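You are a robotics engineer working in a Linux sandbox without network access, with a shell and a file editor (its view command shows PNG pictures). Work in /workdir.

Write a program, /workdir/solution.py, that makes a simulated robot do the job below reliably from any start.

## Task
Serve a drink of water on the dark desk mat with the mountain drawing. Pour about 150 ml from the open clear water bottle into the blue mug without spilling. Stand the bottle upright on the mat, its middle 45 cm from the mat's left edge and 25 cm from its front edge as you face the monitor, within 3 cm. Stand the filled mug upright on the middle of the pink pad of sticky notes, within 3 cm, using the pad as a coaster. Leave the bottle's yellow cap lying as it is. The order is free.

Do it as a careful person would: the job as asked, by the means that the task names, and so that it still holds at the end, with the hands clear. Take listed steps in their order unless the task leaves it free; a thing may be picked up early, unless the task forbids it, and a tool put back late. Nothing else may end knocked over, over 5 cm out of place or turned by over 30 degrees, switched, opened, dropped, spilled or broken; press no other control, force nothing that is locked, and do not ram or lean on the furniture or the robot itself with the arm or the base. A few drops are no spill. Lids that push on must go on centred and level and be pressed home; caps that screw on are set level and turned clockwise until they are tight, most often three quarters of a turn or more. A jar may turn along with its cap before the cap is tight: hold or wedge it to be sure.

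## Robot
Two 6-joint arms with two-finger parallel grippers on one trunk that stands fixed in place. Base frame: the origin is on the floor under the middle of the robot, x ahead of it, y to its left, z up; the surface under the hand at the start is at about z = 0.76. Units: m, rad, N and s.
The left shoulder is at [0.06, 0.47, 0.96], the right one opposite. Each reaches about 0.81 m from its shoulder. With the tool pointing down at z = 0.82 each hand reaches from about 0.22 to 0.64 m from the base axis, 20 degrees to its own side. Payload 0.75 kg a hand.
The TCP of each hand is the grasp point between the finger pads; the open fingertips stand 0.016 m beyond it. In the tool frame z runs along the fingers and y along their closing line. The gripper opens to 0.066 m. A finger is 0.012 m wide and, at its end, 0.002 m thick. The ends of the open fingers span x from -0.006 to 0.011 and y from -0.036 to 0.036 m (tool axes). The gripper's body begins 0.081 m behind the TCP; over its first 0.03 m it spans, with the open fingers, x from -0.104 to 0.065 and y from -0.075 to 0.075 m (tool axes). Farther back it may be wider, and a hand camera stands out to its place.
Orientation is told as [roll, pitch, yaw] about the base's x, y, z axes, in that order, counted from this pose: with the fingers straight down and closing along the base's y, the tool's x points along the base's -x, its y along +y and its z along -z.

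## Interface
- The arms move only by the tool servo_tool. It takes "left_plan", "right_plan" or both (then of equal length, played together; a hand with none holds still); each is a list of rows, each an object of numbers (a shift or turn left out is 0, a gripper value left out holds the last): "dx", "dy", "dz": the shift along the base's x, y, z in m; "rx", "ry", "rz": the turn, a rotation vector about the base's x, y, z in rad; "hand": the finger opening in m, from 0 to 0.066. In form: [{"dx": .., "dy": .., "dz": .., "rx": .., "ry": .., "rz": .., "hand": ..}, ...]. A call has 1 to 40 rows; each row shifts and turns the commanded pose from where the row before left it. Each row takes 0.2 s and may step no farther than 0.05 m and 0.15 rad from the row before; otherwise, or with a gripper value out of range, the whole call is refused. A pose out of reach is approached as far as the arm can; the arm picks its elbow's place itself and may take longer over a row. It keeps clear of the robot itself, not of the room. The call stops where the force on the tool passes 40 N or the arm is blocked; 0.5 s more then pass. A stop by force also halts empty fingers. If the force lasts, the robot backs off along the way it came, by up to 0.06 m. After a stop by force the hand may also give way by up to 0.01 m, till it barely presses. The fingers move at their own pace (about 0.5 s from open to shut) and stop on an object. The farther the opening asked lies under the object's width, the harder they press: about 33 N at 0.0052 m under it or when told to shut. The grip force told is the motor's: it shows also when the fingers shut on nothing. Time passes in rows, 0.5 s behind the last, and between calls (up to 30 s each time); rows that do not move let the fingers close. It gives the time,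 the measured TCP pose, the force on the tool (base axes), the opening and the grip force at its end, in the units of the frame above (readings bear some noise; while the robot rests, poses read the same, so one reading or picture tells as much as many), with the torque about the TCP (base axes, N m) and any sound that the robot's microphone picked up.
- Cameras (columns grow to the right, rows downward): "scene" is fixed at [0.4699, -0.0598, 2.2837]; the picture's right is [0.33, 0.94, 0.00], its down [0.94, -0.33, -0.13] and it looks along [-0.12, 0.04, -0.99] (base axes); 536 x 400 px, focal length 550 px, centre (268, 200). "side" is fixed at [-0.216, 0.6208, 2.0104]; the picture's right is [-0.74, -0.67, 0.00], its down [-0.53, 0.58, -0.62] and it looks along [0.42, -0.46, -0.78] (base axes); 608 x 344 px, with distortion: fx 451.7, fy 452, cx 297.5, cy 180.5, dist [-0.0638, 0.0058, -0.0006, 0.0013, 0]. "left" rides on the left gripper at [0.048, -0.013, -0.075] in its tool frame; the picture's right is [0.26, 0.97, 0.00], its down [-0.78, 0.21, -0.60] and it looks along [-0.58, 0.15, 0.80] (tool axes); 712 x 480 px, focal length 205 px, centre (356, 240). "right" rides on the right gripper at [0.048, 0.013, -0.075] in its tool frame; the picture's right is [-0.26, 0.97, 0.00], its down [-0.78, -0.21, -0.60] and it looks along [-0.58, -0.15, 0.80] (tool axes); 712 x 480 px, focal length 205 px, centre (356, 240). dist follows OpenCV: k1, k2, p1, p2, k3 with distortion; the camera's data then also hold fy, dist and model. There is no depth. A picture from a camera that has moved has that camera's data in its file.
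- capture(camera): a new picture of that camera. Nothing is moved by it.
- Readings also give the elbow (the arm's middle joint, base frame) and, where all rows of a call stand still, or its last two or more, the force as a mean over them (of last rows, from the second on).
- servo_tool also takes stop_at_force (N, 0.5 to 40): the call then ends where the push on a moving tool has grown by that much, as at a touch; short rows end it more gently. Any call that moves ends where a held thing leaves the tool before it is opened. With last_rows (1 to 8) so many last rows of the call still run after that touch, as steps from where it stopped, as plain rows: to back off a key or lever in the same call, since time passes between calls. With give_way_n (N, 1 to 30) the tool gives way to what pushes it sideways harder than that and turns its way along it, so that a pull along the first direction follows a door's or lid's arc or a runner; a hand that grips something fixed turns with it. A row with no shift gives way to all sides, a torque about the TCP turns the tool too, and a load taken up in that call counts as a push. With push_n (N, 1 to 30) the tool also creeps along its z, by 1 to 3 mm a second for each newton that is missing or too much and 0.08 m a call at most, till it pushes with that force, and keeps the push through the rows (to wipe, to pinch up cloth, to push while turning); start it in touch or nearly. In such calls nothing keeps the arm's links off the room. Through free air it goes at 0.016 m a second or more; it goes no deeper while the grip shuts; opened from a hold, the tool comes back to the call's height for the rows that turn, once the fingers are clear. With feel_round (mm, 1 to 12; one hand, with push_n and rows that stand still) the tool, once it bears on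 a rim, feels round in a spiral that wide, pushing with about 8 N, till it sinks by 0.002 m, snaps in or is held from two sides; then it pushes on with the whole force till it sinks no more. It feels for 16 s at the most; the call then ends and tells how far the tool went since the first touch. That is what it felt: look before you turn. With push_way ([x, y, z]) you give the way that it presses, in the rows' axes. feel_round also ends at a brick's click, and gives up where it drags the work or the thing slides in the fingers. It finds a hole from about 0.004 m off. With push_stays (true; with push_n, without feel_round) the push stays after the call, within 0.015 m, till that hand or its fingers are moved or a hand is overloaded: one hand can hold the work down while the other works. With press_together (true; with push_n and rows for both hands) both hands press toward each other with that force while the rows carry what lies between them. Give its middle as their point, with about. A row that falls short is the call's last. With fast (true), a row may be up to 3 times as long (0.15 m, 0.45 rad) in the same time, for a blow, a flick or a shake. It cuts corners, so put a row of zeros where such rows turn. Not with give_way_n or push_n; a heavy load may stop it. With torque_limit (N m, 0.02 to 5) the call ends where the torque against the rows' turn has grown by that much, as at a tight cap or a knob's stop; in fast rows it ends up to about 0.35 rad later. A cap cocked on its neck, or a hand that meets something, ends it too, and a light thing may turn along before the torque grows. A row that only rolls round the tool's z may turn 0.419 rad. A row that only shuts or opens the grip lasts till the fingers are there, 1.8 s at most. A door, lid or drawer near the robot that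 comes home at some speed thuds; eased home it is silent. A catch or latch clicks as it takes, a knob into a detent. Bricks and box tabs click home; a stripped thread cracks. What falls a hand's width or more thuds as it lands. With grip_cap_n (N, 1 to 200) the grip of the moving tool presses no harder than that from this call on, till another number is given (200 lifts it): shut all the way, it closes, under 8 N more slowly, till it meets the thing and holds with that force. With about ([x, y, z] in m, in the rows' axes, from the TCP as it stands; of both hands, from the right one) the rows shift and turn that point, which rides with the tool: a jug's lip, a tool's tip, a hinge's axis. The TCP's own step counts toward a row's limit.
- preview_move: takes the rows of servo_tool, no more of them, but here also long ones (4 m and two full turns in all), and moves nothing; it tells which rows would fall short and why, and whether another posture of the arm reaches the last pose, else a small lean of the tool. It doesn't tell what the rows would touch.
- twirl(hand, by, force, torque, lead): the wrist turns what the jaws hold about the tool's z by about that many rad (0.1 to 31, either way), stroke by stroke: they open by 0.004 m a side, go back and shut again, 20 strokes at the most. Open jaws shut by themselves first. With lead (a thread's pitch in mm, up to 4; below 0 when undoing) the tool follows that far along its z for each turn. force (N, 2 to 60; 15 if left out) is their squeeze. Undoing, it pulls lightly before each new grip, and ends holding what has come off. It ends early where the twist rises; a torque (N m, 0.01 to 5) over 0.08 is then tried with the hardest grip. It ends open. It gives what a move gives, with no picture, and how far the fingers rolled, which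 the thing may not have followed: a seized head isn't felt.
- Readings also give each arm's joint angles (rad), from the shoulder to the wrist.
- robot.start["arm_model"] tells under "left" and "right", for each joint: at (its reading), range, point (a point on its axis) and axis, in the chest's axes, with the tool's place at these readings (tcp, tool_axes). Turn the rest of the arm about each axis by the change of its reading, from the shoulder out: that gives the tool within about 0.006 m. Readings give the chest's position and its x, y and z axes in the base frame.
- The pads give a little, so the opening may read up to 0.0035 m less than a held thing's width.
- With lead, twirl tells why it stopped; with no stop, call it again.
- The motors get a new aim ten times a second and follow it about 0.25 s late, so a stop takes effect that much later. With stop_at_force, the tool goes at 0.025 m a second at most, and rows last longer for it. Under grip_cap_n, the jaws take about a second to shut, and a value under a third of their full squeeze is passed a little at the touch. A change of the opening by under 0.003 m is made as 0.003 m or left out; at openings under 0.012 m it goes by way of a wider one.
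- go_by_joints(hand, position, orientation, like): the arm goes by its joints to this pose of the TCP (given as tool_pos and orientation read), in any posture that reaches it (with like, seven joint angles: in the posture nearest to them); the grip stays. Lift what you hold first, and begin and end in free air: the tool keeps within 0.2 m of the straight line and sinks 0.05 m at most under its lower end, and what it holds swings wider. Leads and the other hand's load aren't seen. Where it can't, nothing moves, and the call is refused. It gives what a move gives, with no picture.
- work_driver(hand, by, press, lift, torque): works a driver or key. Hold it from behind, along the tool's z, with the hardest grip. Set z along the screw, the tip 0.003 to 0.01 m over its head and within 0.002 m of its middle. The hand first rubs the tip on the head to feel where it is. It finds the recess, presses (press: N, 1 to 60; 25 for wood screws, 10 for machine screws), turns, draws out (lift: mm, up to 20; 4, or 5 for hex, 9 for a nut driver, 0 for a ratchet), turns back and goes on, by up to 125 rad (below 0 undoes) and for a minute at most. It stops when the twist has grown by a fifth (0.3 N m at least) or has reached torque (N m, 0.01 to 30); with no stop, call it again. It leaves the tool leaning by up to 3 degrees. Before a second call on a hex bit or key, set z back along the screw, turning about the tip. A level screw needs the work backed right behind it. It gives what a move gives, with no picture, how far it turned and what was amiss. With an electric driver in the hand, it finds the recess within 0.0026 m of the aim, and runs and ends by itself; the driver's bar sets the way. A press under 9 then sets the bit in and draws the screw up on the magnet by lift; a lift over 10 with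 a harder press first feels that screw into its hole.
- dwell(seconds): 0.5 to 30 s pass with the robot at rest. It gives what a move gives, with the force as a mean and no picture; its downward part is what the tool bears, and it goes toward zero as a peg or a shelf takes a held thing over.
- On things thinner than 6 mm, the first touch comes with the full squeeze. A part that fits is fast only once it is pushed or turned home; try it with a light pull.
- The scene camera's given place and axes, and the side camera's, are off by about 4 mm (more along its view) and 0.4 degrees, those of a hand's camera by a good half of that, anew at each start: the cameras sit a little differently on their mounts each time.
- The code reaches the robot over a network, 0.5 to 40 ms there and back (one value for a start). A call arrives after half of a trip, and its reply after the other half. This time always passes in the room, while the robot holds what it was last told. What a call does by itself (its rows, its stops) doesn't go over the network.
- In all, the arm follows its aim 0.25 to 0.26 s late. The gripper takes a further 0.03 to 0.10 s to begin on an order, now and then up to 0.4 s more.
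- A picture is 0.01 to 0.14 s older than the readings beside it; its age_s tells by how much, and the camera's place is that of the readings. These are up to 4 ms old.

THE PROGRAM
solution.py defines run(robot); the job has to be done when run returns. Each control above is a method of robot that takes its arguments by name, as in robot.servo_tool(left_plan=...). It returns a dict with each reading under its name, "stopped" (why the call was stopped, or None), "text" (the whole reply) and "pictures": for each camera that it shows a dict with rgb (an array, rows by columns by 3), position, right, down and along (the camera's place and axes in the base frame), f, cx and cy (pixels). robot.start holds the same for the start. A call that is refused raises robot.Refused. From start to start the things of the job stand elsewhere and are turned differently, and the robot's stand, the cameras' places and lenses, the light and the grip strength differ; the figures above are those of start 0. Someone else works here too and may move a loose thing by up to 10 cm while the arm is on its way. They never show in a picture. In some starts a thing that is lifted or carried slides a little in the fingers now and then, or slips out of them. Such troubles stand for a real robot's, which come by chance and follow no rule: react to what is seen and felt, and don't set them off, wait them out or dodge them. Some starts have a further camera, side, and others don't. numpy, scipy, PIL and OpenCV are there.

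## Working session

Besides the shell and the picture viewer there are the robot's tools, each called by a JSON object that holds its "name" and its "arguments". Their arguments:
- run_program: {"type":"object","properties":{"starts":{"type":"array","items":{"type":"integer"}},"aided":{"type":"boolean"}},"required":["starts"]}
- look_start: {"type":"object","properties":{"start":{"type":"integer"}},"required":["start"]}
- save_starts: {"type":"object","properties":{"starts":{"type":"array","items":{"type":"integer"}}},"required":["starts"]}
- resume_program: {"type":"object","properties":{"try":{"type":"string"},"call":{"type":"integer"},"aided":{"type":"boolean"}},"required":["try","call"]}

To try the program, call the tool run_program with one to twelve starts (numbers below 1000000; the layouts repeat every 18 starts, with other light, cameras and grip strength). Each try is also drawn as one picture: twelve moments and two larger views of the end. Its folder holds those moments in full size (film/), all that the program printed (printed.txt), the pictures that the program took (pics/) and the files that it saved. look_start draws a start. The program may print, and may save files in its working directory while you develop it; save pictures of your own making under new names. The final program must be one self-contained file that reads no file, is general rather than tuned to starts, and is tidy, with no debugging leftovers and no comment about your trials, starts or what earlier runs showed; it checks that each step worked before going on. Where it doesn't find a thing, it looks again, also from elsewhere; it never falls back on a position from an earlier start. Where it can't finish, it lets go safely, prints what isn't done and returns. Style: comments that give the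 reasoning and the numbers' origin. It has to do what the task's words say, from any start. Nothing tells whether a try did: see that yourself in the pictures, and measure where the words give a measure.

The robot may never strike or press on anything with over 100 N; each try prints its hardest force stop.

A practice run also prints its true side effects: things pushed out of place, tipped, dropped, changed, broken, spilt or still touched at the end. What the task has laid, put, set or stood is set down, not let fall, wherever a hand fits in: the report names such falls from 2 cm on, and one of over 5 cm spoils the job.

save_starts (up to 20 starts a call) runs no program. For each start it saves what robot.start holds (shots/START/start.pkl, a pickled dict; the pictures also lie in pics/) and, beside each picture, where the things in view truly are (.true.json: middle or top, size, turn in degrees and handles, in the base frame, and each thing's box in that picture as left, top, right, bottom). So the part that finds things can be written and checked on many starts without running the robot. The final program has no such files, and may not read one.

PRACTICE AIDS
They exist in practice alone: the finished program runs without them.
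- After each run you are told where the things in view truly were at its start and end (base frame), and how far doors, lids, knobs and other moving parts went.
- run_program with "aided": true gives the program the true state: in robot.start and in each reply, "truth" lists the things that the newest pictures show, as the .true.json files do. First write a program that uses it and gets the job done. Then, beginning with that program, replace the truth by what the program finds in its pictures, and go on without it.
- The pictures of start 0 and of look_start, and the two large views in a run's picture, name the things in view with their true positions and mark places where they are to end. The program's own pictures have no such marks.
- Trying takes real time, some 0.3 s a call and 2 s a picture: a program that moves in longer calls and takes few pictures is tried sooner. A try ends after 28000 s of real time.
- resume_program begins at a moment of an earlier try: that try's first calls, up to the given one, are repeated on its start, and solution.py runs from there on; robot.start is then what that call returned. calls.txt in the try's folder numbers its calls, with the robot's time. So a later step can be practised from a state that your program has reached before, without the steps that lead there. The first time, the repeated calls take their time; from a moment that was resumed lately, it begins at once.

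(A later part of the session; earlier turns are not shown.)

```bash
cd /workdir; cat src/p2_plan.py
```

```text
# ---------------------------------------------------------------------------------------------
# The arms' geometry, as robot.start["arm_model"] tells it. A stance is a pose written as
# (x, y, z, azimuth, pitch, roll): the fingers point along the azimuth, down by the pitch, and
# the hand is rolled to the left about that level line. All functions take stacks of them.
# ---------------------------------------------------------------------------------------------
SHOULDER = {"left": np.array([0.06, 0.47, 0.96]), "right": np.array([0.06, -0.47, 0.96])}
UPPER_ARM, FOREARM, WRIST_TO_TCP = np.hypot(0.3, 0.06), 0.3, 0.1997
TOOL_DOWN = np.diag([-1.0, 1.0, -1.0])                       # tool axes at orientation zero
TOOL_AHEAD = np.array([[0, 0, 1.0], [0, 1, 0], [-1, 0, 0]])  # and with the fingers along x
WIDE_OPEN = 0.066

# The wrist bends down for grips from above and up for grips from the side. Straight, it would
# have to spin round, so the two postures are changed between only at the resting place.
BENT_DOWN, BENT_UP = 1, -1


def about(axis, angle):
    """Rotation matrices about the base's x (0), y (1) or z (2)."""
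    angle = np.asarray(angle, float)
    matrix, i, j = np.zeros(angle.shape + (3, 3)), (axis + 1) % 3, (axis + 2) % 3
    matrix[..., axis, axis] = 1
    matrix[..., i, i] = matrix[..., j, j] = np.cos(angle)
    matrix[..., j, i], matrix[..., i, j] = np.sin(angle), -np.sin(angle)
    return matrix


def stance_of(pos, azimuth, pitch, roll=0.0):
    return np.stack(np.broadcast_arrays(*np.moveaxis(np.asarray(pos), -1, 0), azimuth, pitch, roll), -1)


def pose_of(stance):
    azimuth, pitch, roll = np.moveaxis(stance[..., 3:], -1, 0)
    return stance[..., :3], about(2, azimuth) @ about(0, -roll) @ about(1, pitch) @ TOOL_AHEAD


def shifted(stance, shift):
    shift = np.asarray(shift)
    return stance + np.concatenate([shift, np.zeros_like(shift)], -1)


def joints_of(hand, wrist, pos, axes):
    """Waist, rise of the upper arm, bend of the elbow, and the wrist's roll, bend and roll."""
    reach = pos - WRIST_TO_TCP * axes[..., 2] - SHOULDER[hand]
    length = np.linalg.norm(reach, axis=-1)
    corner = lambda near, far: np.arccos(np.clip(
        (near ** 2 + length ** 2 - far ** 2) / (2 * near * length), -1, 1))
    rise = np.arcsin(reach[..., 2] / length) + corner(UPPER_ARM, FOREARM)
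    bend = corner(UPPER_ARM, FOREARM) + corner(FOREARM, UPPER_ARM)
    rest = about(1, rise - bend) @ about(2, -bearing(reach)) @ axes @ TOOL_AHEAD.T
    return np.stack([bearing(reach), rise, bend,
                     np.arctan2(wrist * rest[..., 1, 0], -wrist * rest[..., 2, 0]),
                     wrist * np.arccos(np.clip(rest[..., 0, 0], -1, 1)),
                     np.arctan2(wrist * rest[..., 0, 1], wrist * rest[..., 0, 2])], -1)


def elbow_of(hand, joints):
    return SHOULDER[hand] + UPPER_ARM * (about(2, joints[..., 0]) @ about(1, -joints[..., 1]))[..., 0]


def pose_from_joints(hand, joints):
    waist, rise, bend, first_roll, wrist_bend, last_roll = np.moveaxis(joints, -1, 0)
    forearm = about(2, waist) @ about(1, bend - rise)
    axes = forearm @ about(0, first_roll) @ about(1, wrist_bend) @ about(0, last_roll) @ TOOL_AHEAD
    return elbow_of(hand, joints) + FOREARM * forearm[..., 0] + WRIST_TO_TCP * axes[..., 2], axes


def joint_margin(joints):
    """Radians left to the nearest end of a joint's range. A nearly straight elbow or wrist
    counts as an end, since small moves of the tool swing these joints widely there."""
    low = np.array([-3.05, 0.16, 0.45, -3.05, -1.83, -3.05])
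    high = np.array([3.05, 3.18, 2.90, 3.05, 2.20, 3.05])
    return np.minimum(np.minimum(joints - low, high - joints).min(-1), np.abs(joints[..., 4]) - 0.15)


def hand_balls(opening):
    """Balls (x, y, z, radius) in the tool frame that cover the fingers, the rail they run on,
    the cameras on both sides and the wrist."""
    finger = np.array([(0.003, 0.002, 0.010, 0.008), (0.002, 0.008, -0.010, 0.014),
                       (0.0, 0.013, -0.035, 0.021), (0.0, 0.008, -0.058, 0.027)])
    rail = [(x, y, -0.083, 0.017) for x in (-0.025, 0.025) for y in (0.02, 0.06)]
    half = np.vstack([finger + [0, opening / 2, 0, 0], rail, (-0.085, 0.007, -0.106, 0.023)])
    middle = [(0.046, 0, -0.085, 0.022), (-0.08, 0, -0.12, 0.028), (0, 0, -0.125, 0.045),
              (0, 0, -0.165, 0.038), (0, 0, -WRIST_TO_TCP, 0.038)]
    return np.vstack([half, half * [1, -1, 1, 1], middle])


def placed_balls(balls, pos, axes):
    centres = pos[..., None, :] + balls[:, :3] @ np.swapaxes(axes, -1, -2)
    return np.concatenate([centres, np.broadcast_to(balls[:, 3:], centres.shape[:-1] + (1,))], -1)


def arm_balls(hand, joints, opening):
    """The hand's balls and the forearm's, in the base frame."""
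    balls = placed_balls(hand_balls(opening), *pose_from_joints(hand, joints))
    elbow = np.concatenate([elbow_of(hand, joints), np.full(joints.shape[:-1] + (1,), 0.045)], -1)
    share = np.array([0.15, 0.3, 0.5, 0.75])[:, None]
    return np.concatenate([balls, balls[..., -1:, :] * (1 - share) + elbow[..., None, :] * share], -2)


def gap_between(balls, others):
    """The least gap between each stack of balls and one list of others."""
    a, b = balls[..., :3], others[:, :3]
    squares = np.sum(a * a, -1)[..., None] + np.sum(b * b, -1) - 2 * a @ b.T
    return (np.sqrt(np.abs(squares)) - balls[..., 3:] - others[:, 3]).min((-1, -2))


# ---------------------------------------------------------------------------------------------
# Grips, and the room that the desk leaves for them
# ---------------------------------------------------------------------------------------------
MUG_OPENING = 0.030  # leaves 13 mm on both sides of the mug's wall
CARRY_HEIGHT = 0.025  # clears the cap and the pad, and a thing that slips has not far to fall
PLACED = 0.02  # of the task's 3 cm; the rest is for the error of measuring it
NEEDED, AMPLE = 0.012, 0.035  # least room for a move that the camera has checked; plenty of room


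@dataclass
class Grip:
    """How a thing sits in a hand: its foot, its axis and its balls, in the tool frame."""
    name: str
    foot: np.ndarray
    axis: np.ndarray
    balls: np.ndarray

    @classmethod
    def seen(cls, name, thing, pose):
        foot, axis = pose[1].T @ (thing[0] - pose[0]), pose[1].T @ thing[1]
        profile = {"bottle": [(0.02, 0.033), (0.055, 0.033), (0.09, 0.033), (0.125, 0.033),
                              (0.15, 0.030), (0.175, 0.021), (0.2, 0.016)],
                   "mug": [(0.025, 0.043), (0.07, 0.043)]}[name]
        return cls(name, foot, axis, np.array([(*(foot + h * axis), r) for h, r in profile]))

    @classmethod
    def planned(cls, name, foot, pitch):
        """For a hand at the origin and azimuth zero, with the thing upright on this foot."""
        return cls.seen(name, (np.array(foot), UP), pose_of(stance_of(np.zeros(3), 0.0, pitch)))

    def thing(self, pose):
        return pose[0] + pose[1] @ self.foot, pose[1] @ self.axis

    def stance(self, foot, azimuth, tilt=0.0):
        """The stance that has the thing's foot here, upright or tilted to the left."""
        x, y, z = TOOL_AHEAD @ self.axis
        angles = stance_of(np.zeros(3), azimuth, np.arctan2(-x, z), tilt - np.arcsin(y))
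        return shifted(angles, foot - pose_of(angles)[1] @ self.foot)


# The bottle is held at its label, above its weight, with its axis just inside the pads; the
# 15 degrees keep the wrist off the robot's platform. The mug's wall is pinched 17 mm under the
# rim, with the mug to either side; leaning the hand gives more reach where that is needed.
BOTTLE_GRIP = Grip.planned("bottle", (-0.001, 0, -0.09), deg(15))
MUG_GRIPS = [Grip.planned("mug", (0, side * (MUG_R + MUG_BORE) / 2, -0.078), deg(pitch))
             for pitch in (90, 76, 62) for side in (1, -1)]


@dataclass
class Desk:
    """Where everything stands: foot points in the map, and the bearing of the mug's handle."""
    middle: np.ndarray
    goal: np.ndarray
    pad: np.ndarray = None
    cap: np.ndarray = None
    bottle: np.ndarray = None
    mug: np.ndarray = None
    handle: float = 0.0

    def footing(self, place):
        """The point on the mat or on the pad where a mug at this place stands."""
        return np.r_[place[:2], MAT_Z + PAD_H * (level_distance(place, self.pad) < 0.05)]

    def handle_post(self, mug, handle):
        return mug + (HANDLE_OUT - 0.018) * heading(handle)

    def gap(self, balls, skip=()):
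        """The least gap between each stack of balls and the things not named in skip."""
        posts = [("mug", self.mug, MUG_R, MUG_H), ("pad", self.pad, 1.3 * PAD_HALF, PAD_H),
                 ("handle", self.handle_post(self.mug, self.handle), 0.018, 0.088),
                 ("bottle", self.bottle, BOTTLE_R, 0.165), ("bottle", self.bottle, 0.018, BOTTLE_H),
                 ("cap", self.cap, CAP_R, CAP_H), ("mat", self.middle, 9.0, 0.0)]
        # The furniture is fixed to the mat's place: the shelf with all that is on it, the
        # monitor, and the charger on the mat's far right. Last comes the robot's own platform.
        x, y, _ = self.middle
        boxes = [((x + 0.165, -9, 0), (9, 9, 1.01)), ((x + 0.25, -9, 0), (9, 9, 9)),
                 ((x + 0.105, y - 0.415, 0), (9, y - 0.205, 0.815)), ((-9, -0.62, 0), (0.18, 0.62, 0.833))]
        centres = balls[..., :3]
        beyond = [np.stack([level_distance(centres, foot) - radius, centres[..., 2] - foot[2] - height], -1)
                  for name, foot, radius, height in posts if name not in skip and foot is not None]
        beyond += [np.maximum(np.array(low) - centres, centres - high) for low, high in boxes]
        distances = [np.linalg.norm(np.maximum(part, 0), axis=-1) + np.minimum(part.max(-1), 0)
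                     for part in beyond]
        return (np.min(distances, 0) - balls[..., 3]).min(-1)

    def room(self, hand, wrist, stances, opening, grip=None, skip=(), others=None):
        """The least gap of the arm and what it holds at each stance. A tenth of the joints'
        margin counts as a gap too, so that NEEDED also covers the readings' error of 6 degrees."""
        pos, axes = pose_of(stances)
        joints = joints_of(hand, wrist, pos, axes)
        balls = arm_balls(hand, joints, opening)
        if grip is not None:
            skip += ("mug", "handle") if grip.name == "mug" else ("bottle",)
        gaps = [joint_margin(joints) / 10, self.gap(balls, skip)]
        if grip is not None:
            load = placed_balls(grip.balls, pos, axes)
            gaps.append(self.gap(load, skip + ("mat", "pad")))
            balls = np.concatenate([balls, load], -2)
        if others is not None:
            gaps.append(gap_between(balls, others))
        return np.min(gaps, 0)

    def free_spots(self, skip):
        """Places on the bare mat with 3 cm to spare around a mug, clear of the bottle's goal."""
        spots = grid(self.middle - [0.02, 0, 0], (0.12, 0.36), MAT_Z, 0.04).reshape(-1, 3)
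        balls = np.c_[spots, np.full(len(spots), MUG_R)][:, None]
        return spots[(self.gap(balls, skip + ("mat",)) > 0.03) & (level_distance(spots, self.goal) > 0.11)]


# ---------------------------------------------------------------------------------------------
# Plans. Each tries a fan of azimuths and takes the one with the most room, up to AMPLE; small
# costs, counted in m of room, then decide among equals. None means that there is no way.
# ---------------------------------------------------------------------------------------------
def best_of(room, cost):
    """The index and merit of the best choice, or None if none has the room that is needed."""
    merit = np.where(room >= NEEDED, np.minimum(room, AMPLE) - cost, -np.inf)
    index = np.unravel_index(merit.argmax(), merit.shape)
    return (index, merit[index]) if np.isfinite(merit[index]) else None


def fan(hand, place, widest, step):
    """Azimuths around the line from the shoulder to this place, and how far off it they are."""
    off = deg(np.arange(-widest, widest + 1, step))
    return bearing(place - SHOULDER[hand]) + off, np.abs(off)


def bottle_approach(grip, foot, azimuth, back):
    """The stance this far short of the grip. Beyond 7 cm it rises, for a better view of the mat."""
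    back = np.asarray(back)[..., None]
    return shifted(grip.stance(foot, azimuth), np.maximum(back - 0.07, 0) * 0.7 * UP - back * heading(azimuth))


def plan_bottle_azimuth(desk, foot, grip=BOTTLE_GRIP):
    """From where the right hand can reach in to, and back out from, the bottle standing here."""
    azimuths, off = fan("right", foot, 70, 5)
    stances = bottle_approach(grip, foot, azimuths[:, None], [0, 0.035, 0.07, 0.105, 0.14])
    room = desk.room("right", BENT_UP, stances, WIDE_OPEN, skip=("bottle",)).min(1)
    body = placed_balls(grip.balls, *pose_of(grip.stance(foot + CARRY_HEIGHT * UP, 0.0)))
    best = best_of(np.minimum(room, desk.gap(body, ("bottle", "mat", "pad", "cap"))), 0.005 * off)
    return best and azimuths[best[0]]


# The way of the bottle's lip as it tilts: degrees, distance short of the mug's axis, height over
# the mug's foot. It is the lowest way that keeps the hand and the bottle 15 mm off the mug and
# 25 mm off the mat, and from 55 degrees on, before a full bottle runs, it is over the opening.
LIP_WAY = np.array([(0, 0.135, 0.240), (20, 0.095, 0.235), (40, 0.048, 0.205), (55, 0.018, 0.170),
                    (62, 0.013, 0.150), (68, 0.012, 0.135), (76, 0.012, 0.126), (84, 0.012, 0.121),
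                    (92, 0.011, 0.117), (110, 0.010, 0.117)])
FIRST_TILT, LAST_TILT = deg(58), deg(102)


def pouring_stance(grip, mug, azimuth, tilt):
    short, height = (np.interp(tilt, deg(LIP_WAY[:, 0]), LIP_WAY[:, k])[..., None] for k in (1, 2))
    left, sin, cos = heading(azimuth + np.pi / 2), np.sin(tilt)[..., None], np.cos(tilt)[..., None]
    lip = mug + height * UP - short * left
    foot = lip - BOTTLE_H * (cos * UP + sin * left) - MOUTH_R * (cos * left - sin * UP)
    return grip.stance(foot, azimuth, tilt)


def watching_stance(mug, side, distance):
    """The left hand with its camera on this side of the mug, 50 degrees above the rim: it sees
    the far wall down to the floor, and the bottle's mouth between the fingers."""
    camera = mug + MUG_H * UP + distance * (np.cos(deg(50)) * heading(side) + np.sin(deg(50)) * UP)
    angles = stance_of(np.zeros(3), side - np.pi, deg(60))
    return shifted(angles, camera - pose_of(angles)[1] @ [0.048, -0.013, -0.075])


def plan_pour(desk):
    """The right hand's azimuth, the left hand's stance, and their merit."""
    if plan_bottle_azimuth(desk, desk.bottle) is None or plan_bottle_azimuth(desk, desk.goal) is None:
        return None
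    azimuths, off = fan("right", desk.mug, 70, 5)
    stances = pouring_stance(BOTTLE_GRIP, desk.mug, azimuths[:, None], np.linspace(0, LAST_TILT, 12))
    room = desk.room("right", BENT_UP, stances, 0.06, BOTTLE_GRIP, skip=("mug", "cap")).min(1)
    while (pour := best_of(room, 0.005 * off)) is not None:
        way = pose_of(stances[pour[0]])
        swept = np.concatenate([arm_balls("right", joints_of("right", BENT_UP, *way), 0.06),
                                placed_balls(BOTTLE_GRIP.balls, *way)], 1).reshape(-1, 4)
        aside, distance = deg(np.arange(-60, 26, 5)), np.array([0.18, 0.20, 0.22])[:, None]
        watches = watching_stance(desk.mug, azimuths[pour[0]] + np.pi / 2 + aside, distance[..., None])
        watch = best_of(desk.room("left", BENT_DOWN, watches, WIDE_OPEN, others=swept),
                        0.004 * np.abs(aside + deg(25)) + 0.3 * (distance - 0.18))
        if watch is not None:
            return azimuths[pour[0]], watches[watch[0]], min(pour[1], watch[1])
        room[pour[0]] = 0
    return None


def mug_room(desk, hand, grip, foot):
    """Azimuths at which this hand could hold the mug standing here, and the room at each."""
    azimuths, off = fan(hand, foot, 150, 15)
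    stances = grip.stance(foot + np.array([0, 0.09])[:, None] * UP, azimuths[:, None])
    room = desk.room(hand, BENT_DOWN, stances, MUG_OPENING, skip=("mug", "handle")).min(1)
    body = placed_balls(grip.balls, *pose_of(grip.stance(foot + CARRY_HEIGHT * UP, 0.0)))
    return azimuths, off, np.minimum(room, desk.gap(body, ("mug", "handle", "mat", "pad", "cap")))


def handle_room(desk, foot, handles):
    balls = np.concatenate([desk.handle_post(foot + 0.055 * UP, handles),
                            np.full(handles.shape + (1,), 0.02)], -1)
    return desk.gap(balls[..., None, :], ("mug", "handle"))


@dataclass
class Carry:
    hand: str
    grip: Grip
    azimuth: float
    target: np.ndarray
    handle: float  # as it will point at the target
    merit: float


def plan_carry(desk, target):
    """The best hand, grip and azimuth for taking the mug to the target."""
    plans = []
    for hand in SHOULDER:
        for grip in MUG_GRIPS:
            taking, taking_off, taking_room = mug_room(desk, hand, grip, desk.mug)
            setting, setting_off, setting_room = mug_room(desk, hand, grip, target)
            # The outer finger must pass the handle by.
            stances = grip.stance(desk.mug, taking)
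            taking_room[np.abs(wrap(bearing(stances[:, :3] - desk.mug) - desk.handle)) < deg(55)] = 0
            twist = setting - taking[:, None]
            room = np.minimum(np.minimum(taking_room[:, None], setting_room),
                              handle_room(desk, target, desk.handle + twist))
            lean = np.pi / 2 - stances[0, 4]
            best = best_of(room, 0.004 * np.abs(twist) + 0.002 * (taking_off[:, None] + setting_off) + 0.03 * lean)
            if best is not None:
                plans.append(Carry(hand, grip, taking[best[0][0]], target, desk.handle + twist[best[0]], best[1]))
    return max(plans, key=lambda plan: plan.merit, default=None)


def pad_target(desk, handle):
    """On the pad, 5 mm to the side away from the handle, so that the mug as a whole is centred."""
    return desk.pad + PAD_H * UP - 0.005 * heading(handle)


def plan_mug_to_pad(desk):
    """The carry to the pad or, where neither hand reaches both places, to a spot between."""
    direct = plan_carry(desk, desk.footing(desk.pad))
    if direct is not None:
        return direct
    best, best_merit = None, -np.inf
    for spot in relay_spots(desk):
        first = plan_carry(desk, spot)
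        second = first and plan_carry(replace(desk, mug=spot, handle=first.handle), desk.footing(desk.pad))
        if second and min(first.merit, second.merit) > best_merit:
            best, best_merit = first, min(first.merit, second.merit)
    return best


def relay_spots(desk):
    """Free spots, from the one nearest to where both hands work well outward."""
    spots = desk.free_spots(("mug", "handle"))
    return spots[np.argsort(level_distance(spots, (0.33, 0.03, 0)))][:16]


def plan_before_pour(desk):
    """The carry that should come before the pour, or None to pour where the mug stands. Filling
    it on the pad is best, as no water is carried then. Next comes filling it where it is, and
    last at a spot between, which takes two carries."""
    def merit_at(mug, handle):
        then = replace(desk, mug=mug, handle=handle)
        pour = plan_pour(then)
        if pour is None:
            return -np.inf
        if level_distance(mug, desk.pad) < PLACED:
            return pour[2]
        onward = plan_carry(replace(then, bottle=desk.goal), desk.footing(desk.pad))
        return min(pour[2], onward.merit if onward else -0.05) - 0.006

    best, best_merit = None, merit_at(desk.mug, desk.handle)
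    for target, cost in [(desk.footing(desk.pad), 0.0)] + [(spot, 0.008) for spot in relay_spots(desk)]:
        if cost and best_merit > 0.008:
            break
        carry = plan_carry(desk, target) if level_distance(target, desk.mug) > PLACED else None
        merit = min(carry.merit, merit_at(target, carry.handle)) - cost if carry else -np.inf
        if merit > best_merit:
            best, best_merit = carry, merit
    return best


def plan_route(room_at, start, end, spread):
    """Stances along a short way from start to end that keeps AMPLE room where it can, bent at
    two places by about spread; None if it is tighter than NEEDED and than its own ends."""
    share = np.linspace(0, 3, 31)
    blend = np.maximum(1 - np.abs(share[:, None] - np.arange(4)), 0)
    straight = start + (end - start) * np.linspace(0, 1, 4)[:, None]
    ways = lambda bends: blend @ (straight + np.pad(bends.reshape(-1, 2, 6), ((0, 0), (1, 1), (0, 0))))

    def score(bends):
        stances = ways(bends)
        steps = np.linalg.norm(np.diff(stances, axis=1) * [1, 1, 1, 0.1, 0.1, 0.1], axis=-1)
        lack = np.maximum(AMPLE - room_at(stances), 0) / AMPLE
        return -steps.sum(1) - np.sum(steps * (lack[:, 1:] ** 2 + lack[:, :-1] ** 2), 1) * 5 - 2 * lack.max(1) ** 2

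    way = ways(np.zeros(12))[0]
    for scale in (1, 2):
        room = room_at(way)
        if room.min() >= min(AMPLE if scale == 1 else NEEDED, room[0], room[-1]) - 0.002:
            return way
        way = ways(climb(score, np.zeros(12), np.tile(spread, 2) * scale + 1e-6, 7, 100)[0])[0]
    room = room_at(way)
    return way if room.min() >= min(NEEDED, room[0], room[-1]) - 0.002 else None
```

```bash
cd /workdir; cat dev/p2.py dev/common.py dev/arm.py dev/e3.py dev/j1.py dev/s1.py; cat dev/b2.py
```

```text
from common import *
from lib import *
import time,sys
np.set_printoptions(precision=2,suppress=True,linewidth=200)
def desk_of(st):
    T=truth(st); f=lambda n:np.r_[T[n]['centre'][:2],MAT_Z]; mid=f('desk mat')
    return Desk(mid,mid+[0.051,-0.001,0],f('sticky notes'),mid+[-0.061,-0.226,0],f('water bottle'),f('mug')-[0,0.018,0],np.pi/2)
def cs(c,d): return f"carry[{c.hand} p{np.degrees(c.grip.stance(d.mug,0.)[4]):.0f} az{np.degrees(c.azimuth):.0f} ->{'pad' if level_distance(c.target,d.pad)<.01 else c.target[:2]} h{np.degrees(c.handle):.0f} m{c.merit*1000:.0f}]"
def sim(d):
    o=''; filled=False
    for k in range(6):
        if not filled:
            c=plan_before_pour(d)
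            if c is None:
                p=plan_pour(d)
                if p is None: return o+' NOPOUR'
                o+=f' pour[g{np.degrees(plan_bottle_azimuth(d,d.bottle)):.0f} az{np.degrees(p[0]):.0f} s{np.degrees(plan_bottle_azimuth(d,d.goal)):.0f} w{np.degrees(wrap(p[1][3]+np.pi/2-p[0])):.0f} m{p[2]*1000:.0f}]'; filled=True; d=replace(d,bottle=d.goal); continue
        elif level_distance(d.mug,d.pad)<PLACED: return o
        else:
            c=plan_mug_to_pad(d)
            if c is None: return o+' NOCARRY'
        o+=' '+cs(c,d); d=replace(d,mug=c.target,handle=c.handle)
    return o+' LOOP'
if __name__=='__main__':
  for st in range(18):
    d=desk_of(st); t=time.time(); print(st,'mug',d.mug[:2],'pad',d.pad[:2],'bot',d.bottle[:2],'goal',d.goal[:2],sim(d),f'{time.time()-t:.1f}s')
import pickle, json, glob, numpy as np, cv2
from scipy.spatial.transform import Rotation as Rot
def load(st): return pickle.load(open(f'/workdir/shots/{st}/start.pkl','rb'))
def truth(st):
    T={}
    for f in glob.glob(f'/workdir/shots/{st}/pics/*.true.json'):
        for t in json.load(open(f))['things']:
            if 'centre' in t: T[t['name']]=t
    return T
def pic(path):
    p=json.load(open(path.replace('.png','.json'))); p={k:(np.array(v) if isinstance(v,list) else v) for k,v in p.items()}
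    p['rgb']=np.ascontiguousarray(cv2.imread(path)[:,:,::-1]); return p
def sheet(ims,cols,out,rgb=True):
    ims=list(ims)
    while len(ims)%cols: ims.append(np.zeros_like(ims[0]))
    im=np.vstack([np.hstack(ims[i:i+cols]) for i in range(0,len(ims),cols)])
    cv2.imwrite(out,im[:,:,::-1] if rgb and im.ndim==3 else im)
import pickle
R0=np.diag([-1.,1,-1]); UP=np.array([0,0,1.])
np.set_printoptions(precision=4,suppress=True,linewidth=200)
def rv(w): return Rot.from_rotvec(w).as_matrix()
def toolR(az,down):
    return Rot.from_euler('ZY',[az,-(np.pi/2-down)]).as_matrix()@R0
LOG=[]; OUT=open('out.txt','w')
def print(*a): OUT.write(' '.join(str(x) for x in a)+'\n'); OUT.flush()
class Rig:
    def __init__(s,robot):
        s.robot=robot; s.r=robot.start; s.fix={h:(np.zeros(3),np.eye(3)) for h in ('left','right')}
    def read(s,h): return np.array(s.r[h+'_tool_pos']), Rot.from_euler('xyz',s.r[h+'_orientation']).as_matrix()@R0
    def pose(s,h):
        p,R=s.read(h); return p+s.fix[h][0], s.fix[h][1]@R
    def took(s,r):
        s.r=r; LOG.append(dict(cam='move',cmd=getattr(s,'last',None),r={k:v for k,v in r.items() if k not in('pictures','truth')})); s.last=None
        extra=[l for l in r['text'].split('\n') if not l.startswith(('left','right','chest','t:','stops so'))]
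        if extra or r['stopped']: print('   TEXT',r['t'],extra,r['stopped'])
    def step(s,h,d,w,step=0.025,turn=0.1,**kw):
        n=int(max(1,np.ceil(np.linalg.norm(d)/step),np.ceil(np.linalg.norm(w)/turn)))
        row=dict(zip(('dx','dy','dz','rx','ry','rz'),map(float,np.r_[d,w]/n)))
        while n>0:
            s.last=(h,d,w,n)
            s.took(s.robot.servo_tool(**{h+'_plan':[row]*min(n,40)},**kw)); n-=40
    def go(s,h,p,R,tries=1,tol=0.001,**kw):
        for _ in range(tries):
            q,Q=s.pose(h); w=Rot.from_matrix(R@Q.T).as_rotvec()
            if np.linalg.norm(p-q)<tol and np.linalg.norm(w)<0.01: break
            s.step(h,p-q,w,**kw)
    def grip(s,h,w,**kw): s.took(s.robot.servo_tool(**{h+'_plan':[{'hand':w}]},**kw))
    def snap(s,cam,tag=''):
        c=s.robot.capture(camera=cam)
        LOG.append(dict(cam=cam,tag=tag,pic=c['pictures'][cam],truth=c.get('truth'),r={k:v for k,v in s.r.items() if k not in('pictures','truth')}))
        s.truth=c.get('truth')
        return View(c['pictures'][cam])
    def look(s,h,tag=''):
        v=s.snap(h,tag); w,n,x=s.map.locate(v)
        if w is None or n<15: print('look',h,tag,'FAILED',n); return v
        p,R=s.read(h); D=w.R@v.R.T
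        s.fix[h]=(w.pos+D@(p-v.pos)-p,D)
        print('look',h,tag,n,np.round(s.fix[h][0]*1000,1),np.round(np.degrees(x[3:]),1),s.r[h+'_joint angles'])
        return w
def T(lst,name): return ([{k:t[k] for k in ('centre','tilt','yaw')} for t in lst if t['name']==name and 'centre' in t]+[None])[0]
def setup(robot):
    g=Rig(robot); tr=robot.start['truth']
    g.go('left',np.array([0.24,0.55,1.06]),toolR(0,np.pi/2)); g.go('right',np.array([0.24,-0.55,1.06]),toolR(0,np.pi/2))
    sc=g.snap('scene'); tr=g.truth+tr
    pad=np.array(T(tr,'sticky notes')['centre']); pad[2]=0.773
    G=grid(pad[0]-.07,pad[0]+.07,pad[1]-.07,pad[1]+.07,0.773,0.001); im=sc.sample(G).astype(int)
    mk=(im[...,0]-im[...,1]>15)&(im[...,2]>im[...,1]); off=G[mk].mean(0)-pad
    g.map=Map(sc.moved(-off,np.zeros(3)),T(tr,'desk mat')['centre']); LOG.append(dict(cam='map',map=g.map.__dict__))
    return g,tr
def run(robot):
    try: main(robot)
    finally: pickle.dump(LOG,open('log.pkl','wb'))
def main(robot):
    g,tr=setup(robot); Z=np.zeros(3)
    g.look('left','park'); g.look('right','park')
    b=np.array(T(tr,'water bottle')['centre']); b[2]=MAT_Z
    m=np.array(T(tr,'mug')['centre']); m[2]=MAT_Z
    pad=np.array(T(tr,'sticky notes')['centre']); pad[2]=0.773
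    # mug by its rim, tool leaning
    R=toolR(np.radians(-45),np.radians(62)); P=m+UP*0.085-R[:,1]*0.0365
    g.go('left',P+UP*0.09,R); g.look('left','overmug'); g.grip('left',0.03)
    g.go('left',P+UP*0.04,R,tries=3); g.look('left','overmug2')
    g.go('left',P,R,tries=3,step=0.01); g.look('left','inmug'); print(T(g.truth,'mug'))
    g.grip('left',0.0); print(g.r['left_gripper_width'],g.r['left_finger_force']); g.look('left','gripmug'); print(T(g.truth,'mug'))
    g.go('left',P+UP*0.035,R,tries=2,step=0.008); g.look('left','liftmug'); print(T(g.truth,'mug'),g.r['left_gripper_width'],g.r['left_finger_force'])
    R=toolR(np.radians(-60),np.radians(62)); P=pad+UP*0.085-R[:,1]*0.0365
    g.go('left',P+UP*0.025,R,step=0.015); g.look('left','overpad'); g.go('left',P+UP*0.012,R,tries=3); print(T(g.truth,'mug'))
    for i in range(9):
        g.step('left',-UP*0.003,Z); print('down',g.pose('left')[0]-P,g.r['left_contact_force'])
    g.look('left','set'); print(T(g.truth,'mug'))
    g.grip('left',0.03); print('open',g.pose('left')[0]-P); g.step('left',UP*0.07,Z,step=0.01); g.grip('left',0.066); g.look('left','released'); print(T(g.truth,'mug'))
    m=np.array(T(g.truth,'mug')['centre']); m[2]=0.773
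    view=toolR(np.radians(-60),np.radians(50))[:,2]; RL=toolR(np.radians(-60),np.radians(60))
    pl=m+UP*0.095-0.18*view-RL@[0.048,-0.013,-0.075]
    g.go('left',pl,RL,tries=2); g.look('left','empty')
    az=np.arctan2(b[1]+0.47,b[0]-0.06)+0.15; R=toolR(az,np.radians(17)); a=np.array([np.cos(az),np.sin(az),0])
    G=b+UP*0.09+a*0.005
    p=G-0.14*a+UP*0.06
    g.took(robot.go_by_joints(hand='right',position=[0.33,-0.42,1.04],orientation=list(Rot.from_matrix(R@R0.T).as_euler('xyz')),like=[0.5,0,0,2.2,0,-0.7,0]))
    g.go('right',p,R); g.look('right','far')
    for back,up in ((0.09,0.01),(0.05,0),(0.03,0),(0.015,0),(0,0)):
        g.go('right',G-back*a+up*UP,R,tries=3,step=0.01)
        g.look('right',f'back{back}'); q,Q=g.pose('right'); print('   err',(q-(G-back*a+up*UP))*1000,T(g.truth,'water bottle'))
    g.grip('right',0.0); print(g.r['right_gripper_width'],g.r['right_finger_force'])
    g.look('right','shut'); print(T(g.truth,'water bottle'))
    g.go('right',G+UP*0.035,R,tries=2,step=0.008); g.look('right','lift'); print(T(g.truth,'water bottle'))
    az=np.radians(58); a=np.array([np.cos(az),np.sin(az),0]); t=np.cross(UP,a); R=toolR(az,np.radians(17))
    def at(th,h,off):
        Rt=rv(-a*np.radians(th)); lip=m+UP*(0.095+h)-t*off
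        return lip-Rt@(UP*0.123+t*0.012-a*0.005),Rt@R
    H=m-t*0.145+a*0.005; H[2]=MAT_Z+0.125
    g.go('right',H,R,tries=2,step=0.015); g.look('right','H0'); g.snap('left','H0')
    g.go('right',H,rv(-a*np.radians(62))@R,turn=0.06); g.look('right','H62'); g.snap('left','H62'); print(T(g.truth,'water bottle'))
    g.go('right',*at(68,0.035,0.012),tries=3,step=0.01,turn=0.03); g.look('right','H68'); g.snap('left','H68'); print(T(g.truth,'water bottle'))
    prev=at(68,0.035,0.012)
    for th in range(71,93,3):
        new=at(th,max(0.02,0.035-(th-68)*0.0015),0.012)
        g.step('right',new[0]-prev[0],Rot.from_matrix(new[1]@prev[1].T).as_rotvec(),turn=0.02); prev=new
        g.snap('left',f'th{th}'); print(th,g.r['t'],T(g.truth,'water bottle'),(g.pose('right')[0]-new[0])*1000,np.degrees(Rot.from_matrix(g.pose('right')[1]@new[1].T).as_rotvec()))
        if th>=77:
          for k in 'bc':
            g.took(robot.dwell(seconds=2.5)); g.snap('left',f'th{th}{k}')
    g.snap('scene','pour'); g.snap('side','pour'); g.snap('right','pour')
    g.go('right',*at(68,0.04,0.012),turn=0.08); g.snap('left','after68')
    g.go('right',H,rv(-a*np.radians(62))@R); g.go('right',H,R,turn=0.08); g.snap('left','after0'); g.look('right','up')
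    goal=np.array([0.461,-0.055,MAT_Z]); G=goal+UP*0.09+a*0.005
    g.go('right',G+UP*0.025,R,step=0.015); g.look('right','overgoal'); g.go('right',G+UP*0.012,R,tries=3); print(T(g.truth,'water bottle'))
    for i in range(9):
        g.step('right',-UP*0.003,Z); print('down',g.pose('right')[0]-G,g.r['right_contact_force'])
    g.look('right','set'); print(T(g.truth,'water bottle'))
    g.grip('right',0.066); print('open',g.pose('right')[0]-G); g.look('right','open'); print(T(g.truth,'water bottle'))
    g.step('right',-a*0.08,Z,step=0.008); g.look('right','away'); print(T(g.truth,'water bottle')); g.snap('left','end'); g.snap('scene','end')
from common import *
import sys,time; sys.path.insert(0,'../src')
from p1_vision import *
from kin import ik,R0
np.set_printoptions(precision=1,suppress=True,linewidth=200)
print({(truth(st)['sticky notes']['foot_top_z'][0]) for st in range(18)})
for run in ('004_start5','005_start0'):
  L=pickle.load(open(f'../runs/{run}/log.pkl','rb'))
  sc=View([e for e in L if e['cam']=='scene'][0]['pic']); mid,yaw,dz=find_mat(sc); sc=sc.moved(dz*UP,np.eye(3))
  tm=np.array(truth(int(run.split('start')[1]))['desk mat']['centre']); off=(mid-tm)*[1,1,0]; sc=sc.moved(-off,np.eye(3)); m=MatMap(sc,mid-off)
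  for e in L:
    h=e['cam']
    if h in('left','right') and not (h=='left' and e['tag'].startswith('th')):
        s=e['r']; v=View(e['pic']); p=np.array(s[h+'_tool_pos']); R=Rot.from_euler('xyz',s[h+'_orientation']).as_matrix()@R0
        w=m.locate(v,8)
        if w is None: continue
        D=w.axes@v.axes.T; P=w.pos+D@(p-v.pos); q=np.array(s[h+'_joint angles']); sd=1 if h=='left' else -1
        print(run,h,e['tag'].ljust(10),(P-p)*1000,np.degrees(turn_between(v.axes,w.axes)),'tool',np.degrees(R.T@turn_between(v.axes,w.axes)),'dq',np.degrees(ik(sd,P,D@R,np.sign(q[5]))-ik(sd,p,R,np.sign(q[5]))),np.degrees(q[[0,1,3,4,5,6]]).round())
from common import *
import sys,time; sys.path.insert(0,'../src')
from p1_vision import *
np.set_printoptions(precision=0,suppress=True)
for st in sorted(int(p.split('/')[-1]) for p in glob.glob('/workdir/shots/*')):
    s=load(st); T=truth(st); v=View(s['pictures']['scene']); t0=time.time()
    m=find_mat(v)
    if m is None: print(st,'NO MAT'); continue
    c,yaw,dz=m; v=v.moved(dz*UP,np.eye(3)); tm=np.array(T['desk mat']['centre']) if 'desk mat' in T else np.array([0.411,0.045,0]); off=(c-tm)[:2]
    o=f'{st:3d} mat{off*1000} {np.degrees(yaw):4.1f} {dz*1000:3.0f}'
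    e=lambda p,t:((p[:2]-np.array(t[:2]))-off)*1000
    p,q=find_pad(v,c,MAT_HALF); o+=f' | pad {q:.2f}{e(p,T["sticky notes"]["centre"])}'
    p,q=find_cap(v,c,MAT_HALF); o+=f' | cap {q:.2f}{e(p,tm+[-0.061,-0.226,0])}'
    p,q=find_bottle(v,c,MAT_HALF); o+=f' | bot {q:.2f}{e(p,T["water bottle"]["centre"])}'
    p,q=find_mug(v,c,MAT_HALF,0); p,q2=fit_rim(v,p); o+=f' | mug {q:.2f} {q2:.2f}{e(p,np.array(T["mug"]["centre"])-[0,0.018,0])} {np.degrees(find_handle(v,p)):.0f}'
    print(o,f'{time.time()-t0:.1f}s')
from common import *
import sys,time; sys.path.insert(0,'../src')
from p1_vision import *
import p1_vision as P1
np.set_printoptions(precision=1,suppress=True,linewidth=200)
R0=np.diag([-1.,1,-1]); ims=[]
def tool(e):
    h=e['cam']; s=e['r']; return np.array(s[h+'_tool_pos']),Rot.from_euler('xyz',s[h+'_orientation']).as_matrix()@R0
def draw(v,pts,box):
    im=cv2.resize((255*(v.rgb/255.)**0.7).astype(np.uint8),None,fx=2,fy=2,interpolation=cv2.INTER_CUBIC)
    for p in (v.project(pts)+.5)*2: cv2.circle(im,(int(p[0]),int(p[1])),1,(255,0,0),-1)
    c=(v.project(pts).mean(0)*2).astype(int); im=np.pad(im,((box,box),(box,box),(0,0)))
    ims.append(cv2.resize(im[c[1]:c[1]+2*box,c[0]:c[0]+2*box],(360,360)))
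A=np.linspace(0,6.28,40)
for run in ('004_start5','005_start0'):
  L=pickle.load(open(f'../runs/{run}/log.pkl','rb')); st=int(run.split('start')[1]); T=truth(st)
  sc=View([e for e in L if e['cam']=='scene'][0]['pic']); mid,yaw,dz=find_mat(sc); sc=sc.moved(dz*UP,np.eye(3))
  tm=np.array(T['desk mat']['centre']); off=(mid-tm)*[1,1,0]; sc=sc.moved(-off,np.eye(3)); m=MatMap(sc,mid-off)
  b=np.array(T['water bottle']['centre']); b[2]=MAT_Z; fix={}; held=None
  for h in ('left','right'):
      vs=[]
      for e in [e for e in L if e['cam']==h and e['r'][h+'_gripper_width']>0.065][:2]:
          p,R=tool(e); v=View(e['pic']); vs.append(v.placed(R.T@(v.pos-p),R.T@v.axes))
      print(h,'mount',[mount_error([v])*1000 for v in vs],mount_error(vs)*1000)
  for e in L:
    h=e['cam']
    if h not in('left','right'): continue
    v=View(e['pic']); p,R=tool(e); tag=e['tag']
    w=m.locate(v,8) if not (h=='left' and tag.startswith('th') and h in fix) and not (h=='right' and held is not None) else None
    if w is not None: D=w.axes@v.axes.T; fix[h]=(w.pos+D@(p-v.pos)-p,D)
    if h not in fix: continue
    sh,D=fix[h]; w=v.placed(p+sh+D@(v.pos-p),D@v.axes); p,R=p+sh,D@R
    t0=time.time()
    if h=='right' and (tag=='far' or tag.startswith('back')):
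        (f,u),q=fit_label(w,(b+[0.004,-0.005,0],UP),(0.008,0.008,0.003),0.0); print(run,tag,'label',(f-b)*1000,round(q,2),round(time.time()-t0,2))
        if tag in('far','back0.03'): draw(w,np.vstack([on_thing(w,(f,u),A,BOTTLE_R,z) for z in (LABEL_LOW,LABEL_TOP)]),170)
    elif h=='right' and tag not in('park','open','away'):
        if held is None: held=(R.T@(b-p),R.T@UP)
        g=(p+R@held[0],R@held[1]); (f,u),q=fit_label(w,g,0.004,0.06); print(run,tag,'held',R.T@(f+0.09*u-p)*1000,np.degrees(R.T@np.cross(g[1],u)),round(q,2)); bot=(f,u)
        if tag in('shut','H68','th80'): draw(w,np.vstack([on_thing(w,(f,u),A,BOTTLE_R,z) for z in (LABEL_LOW,LABEL_TOP)]),200)
    if h=='left' and tag in('gripmug','liftmug','overpad','set'):
        g=(p+R[:,1]*0.0365-UP*0.085+np.cross(R[:,1],UP)*0.0,UP); (f,u),q=fit_held_mug(w,g); t=[t for t in e['truth'] if t['name']=='mug']
        print(tag,'mug',(f-g[0])*1000,np.degrees(np.arccos(u[2])),round(q,2),t and t[0]['tilt']); draw(w,on_thing(w,(f,u),A,MUG_R,MUG_H),220)
    if h=='left' and tag=='empty':
        mug,q=find_mug(w,w.on_level(np.array([356,130.]),0.86),0.15,0.01*(st==0)); mug,q2=fit_rim(w,mug); print('mug',mug*1000,q,q2)
    if h=='left' and (tag=='empty' or tag[:2] in('th','H6','af','en','ba')):
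        mug,q2=fit_rim(w,mug); o=f'{run} {tag} rim {q2:.2f} water {np.round(water_in_mug(w,mug),3).tolist()}'
        t=[t for t in e['truth'] if t['name']=='water bottle']
        if t and t[0]['tilt']>55:
            pr,Rr=tool(dict(cam='right',r=e['r'])); pr,Rr=pr+fix['right'][0],fix['right'][1]@Rr; g=(pr+Rr@held[0],Rr@held[1])
            (f,u),q=fit_ring(w,g); o+=f' ring {(f-g[0])*1000} {q:.2f}'
            if tag in('H68','th86c','th80'): draw(w,on_thing(w,(f,u),A[::2],RING_R,RING_Z),70)
        print(o)
sheet(ims,4,'/workdir/v/a.png')
```

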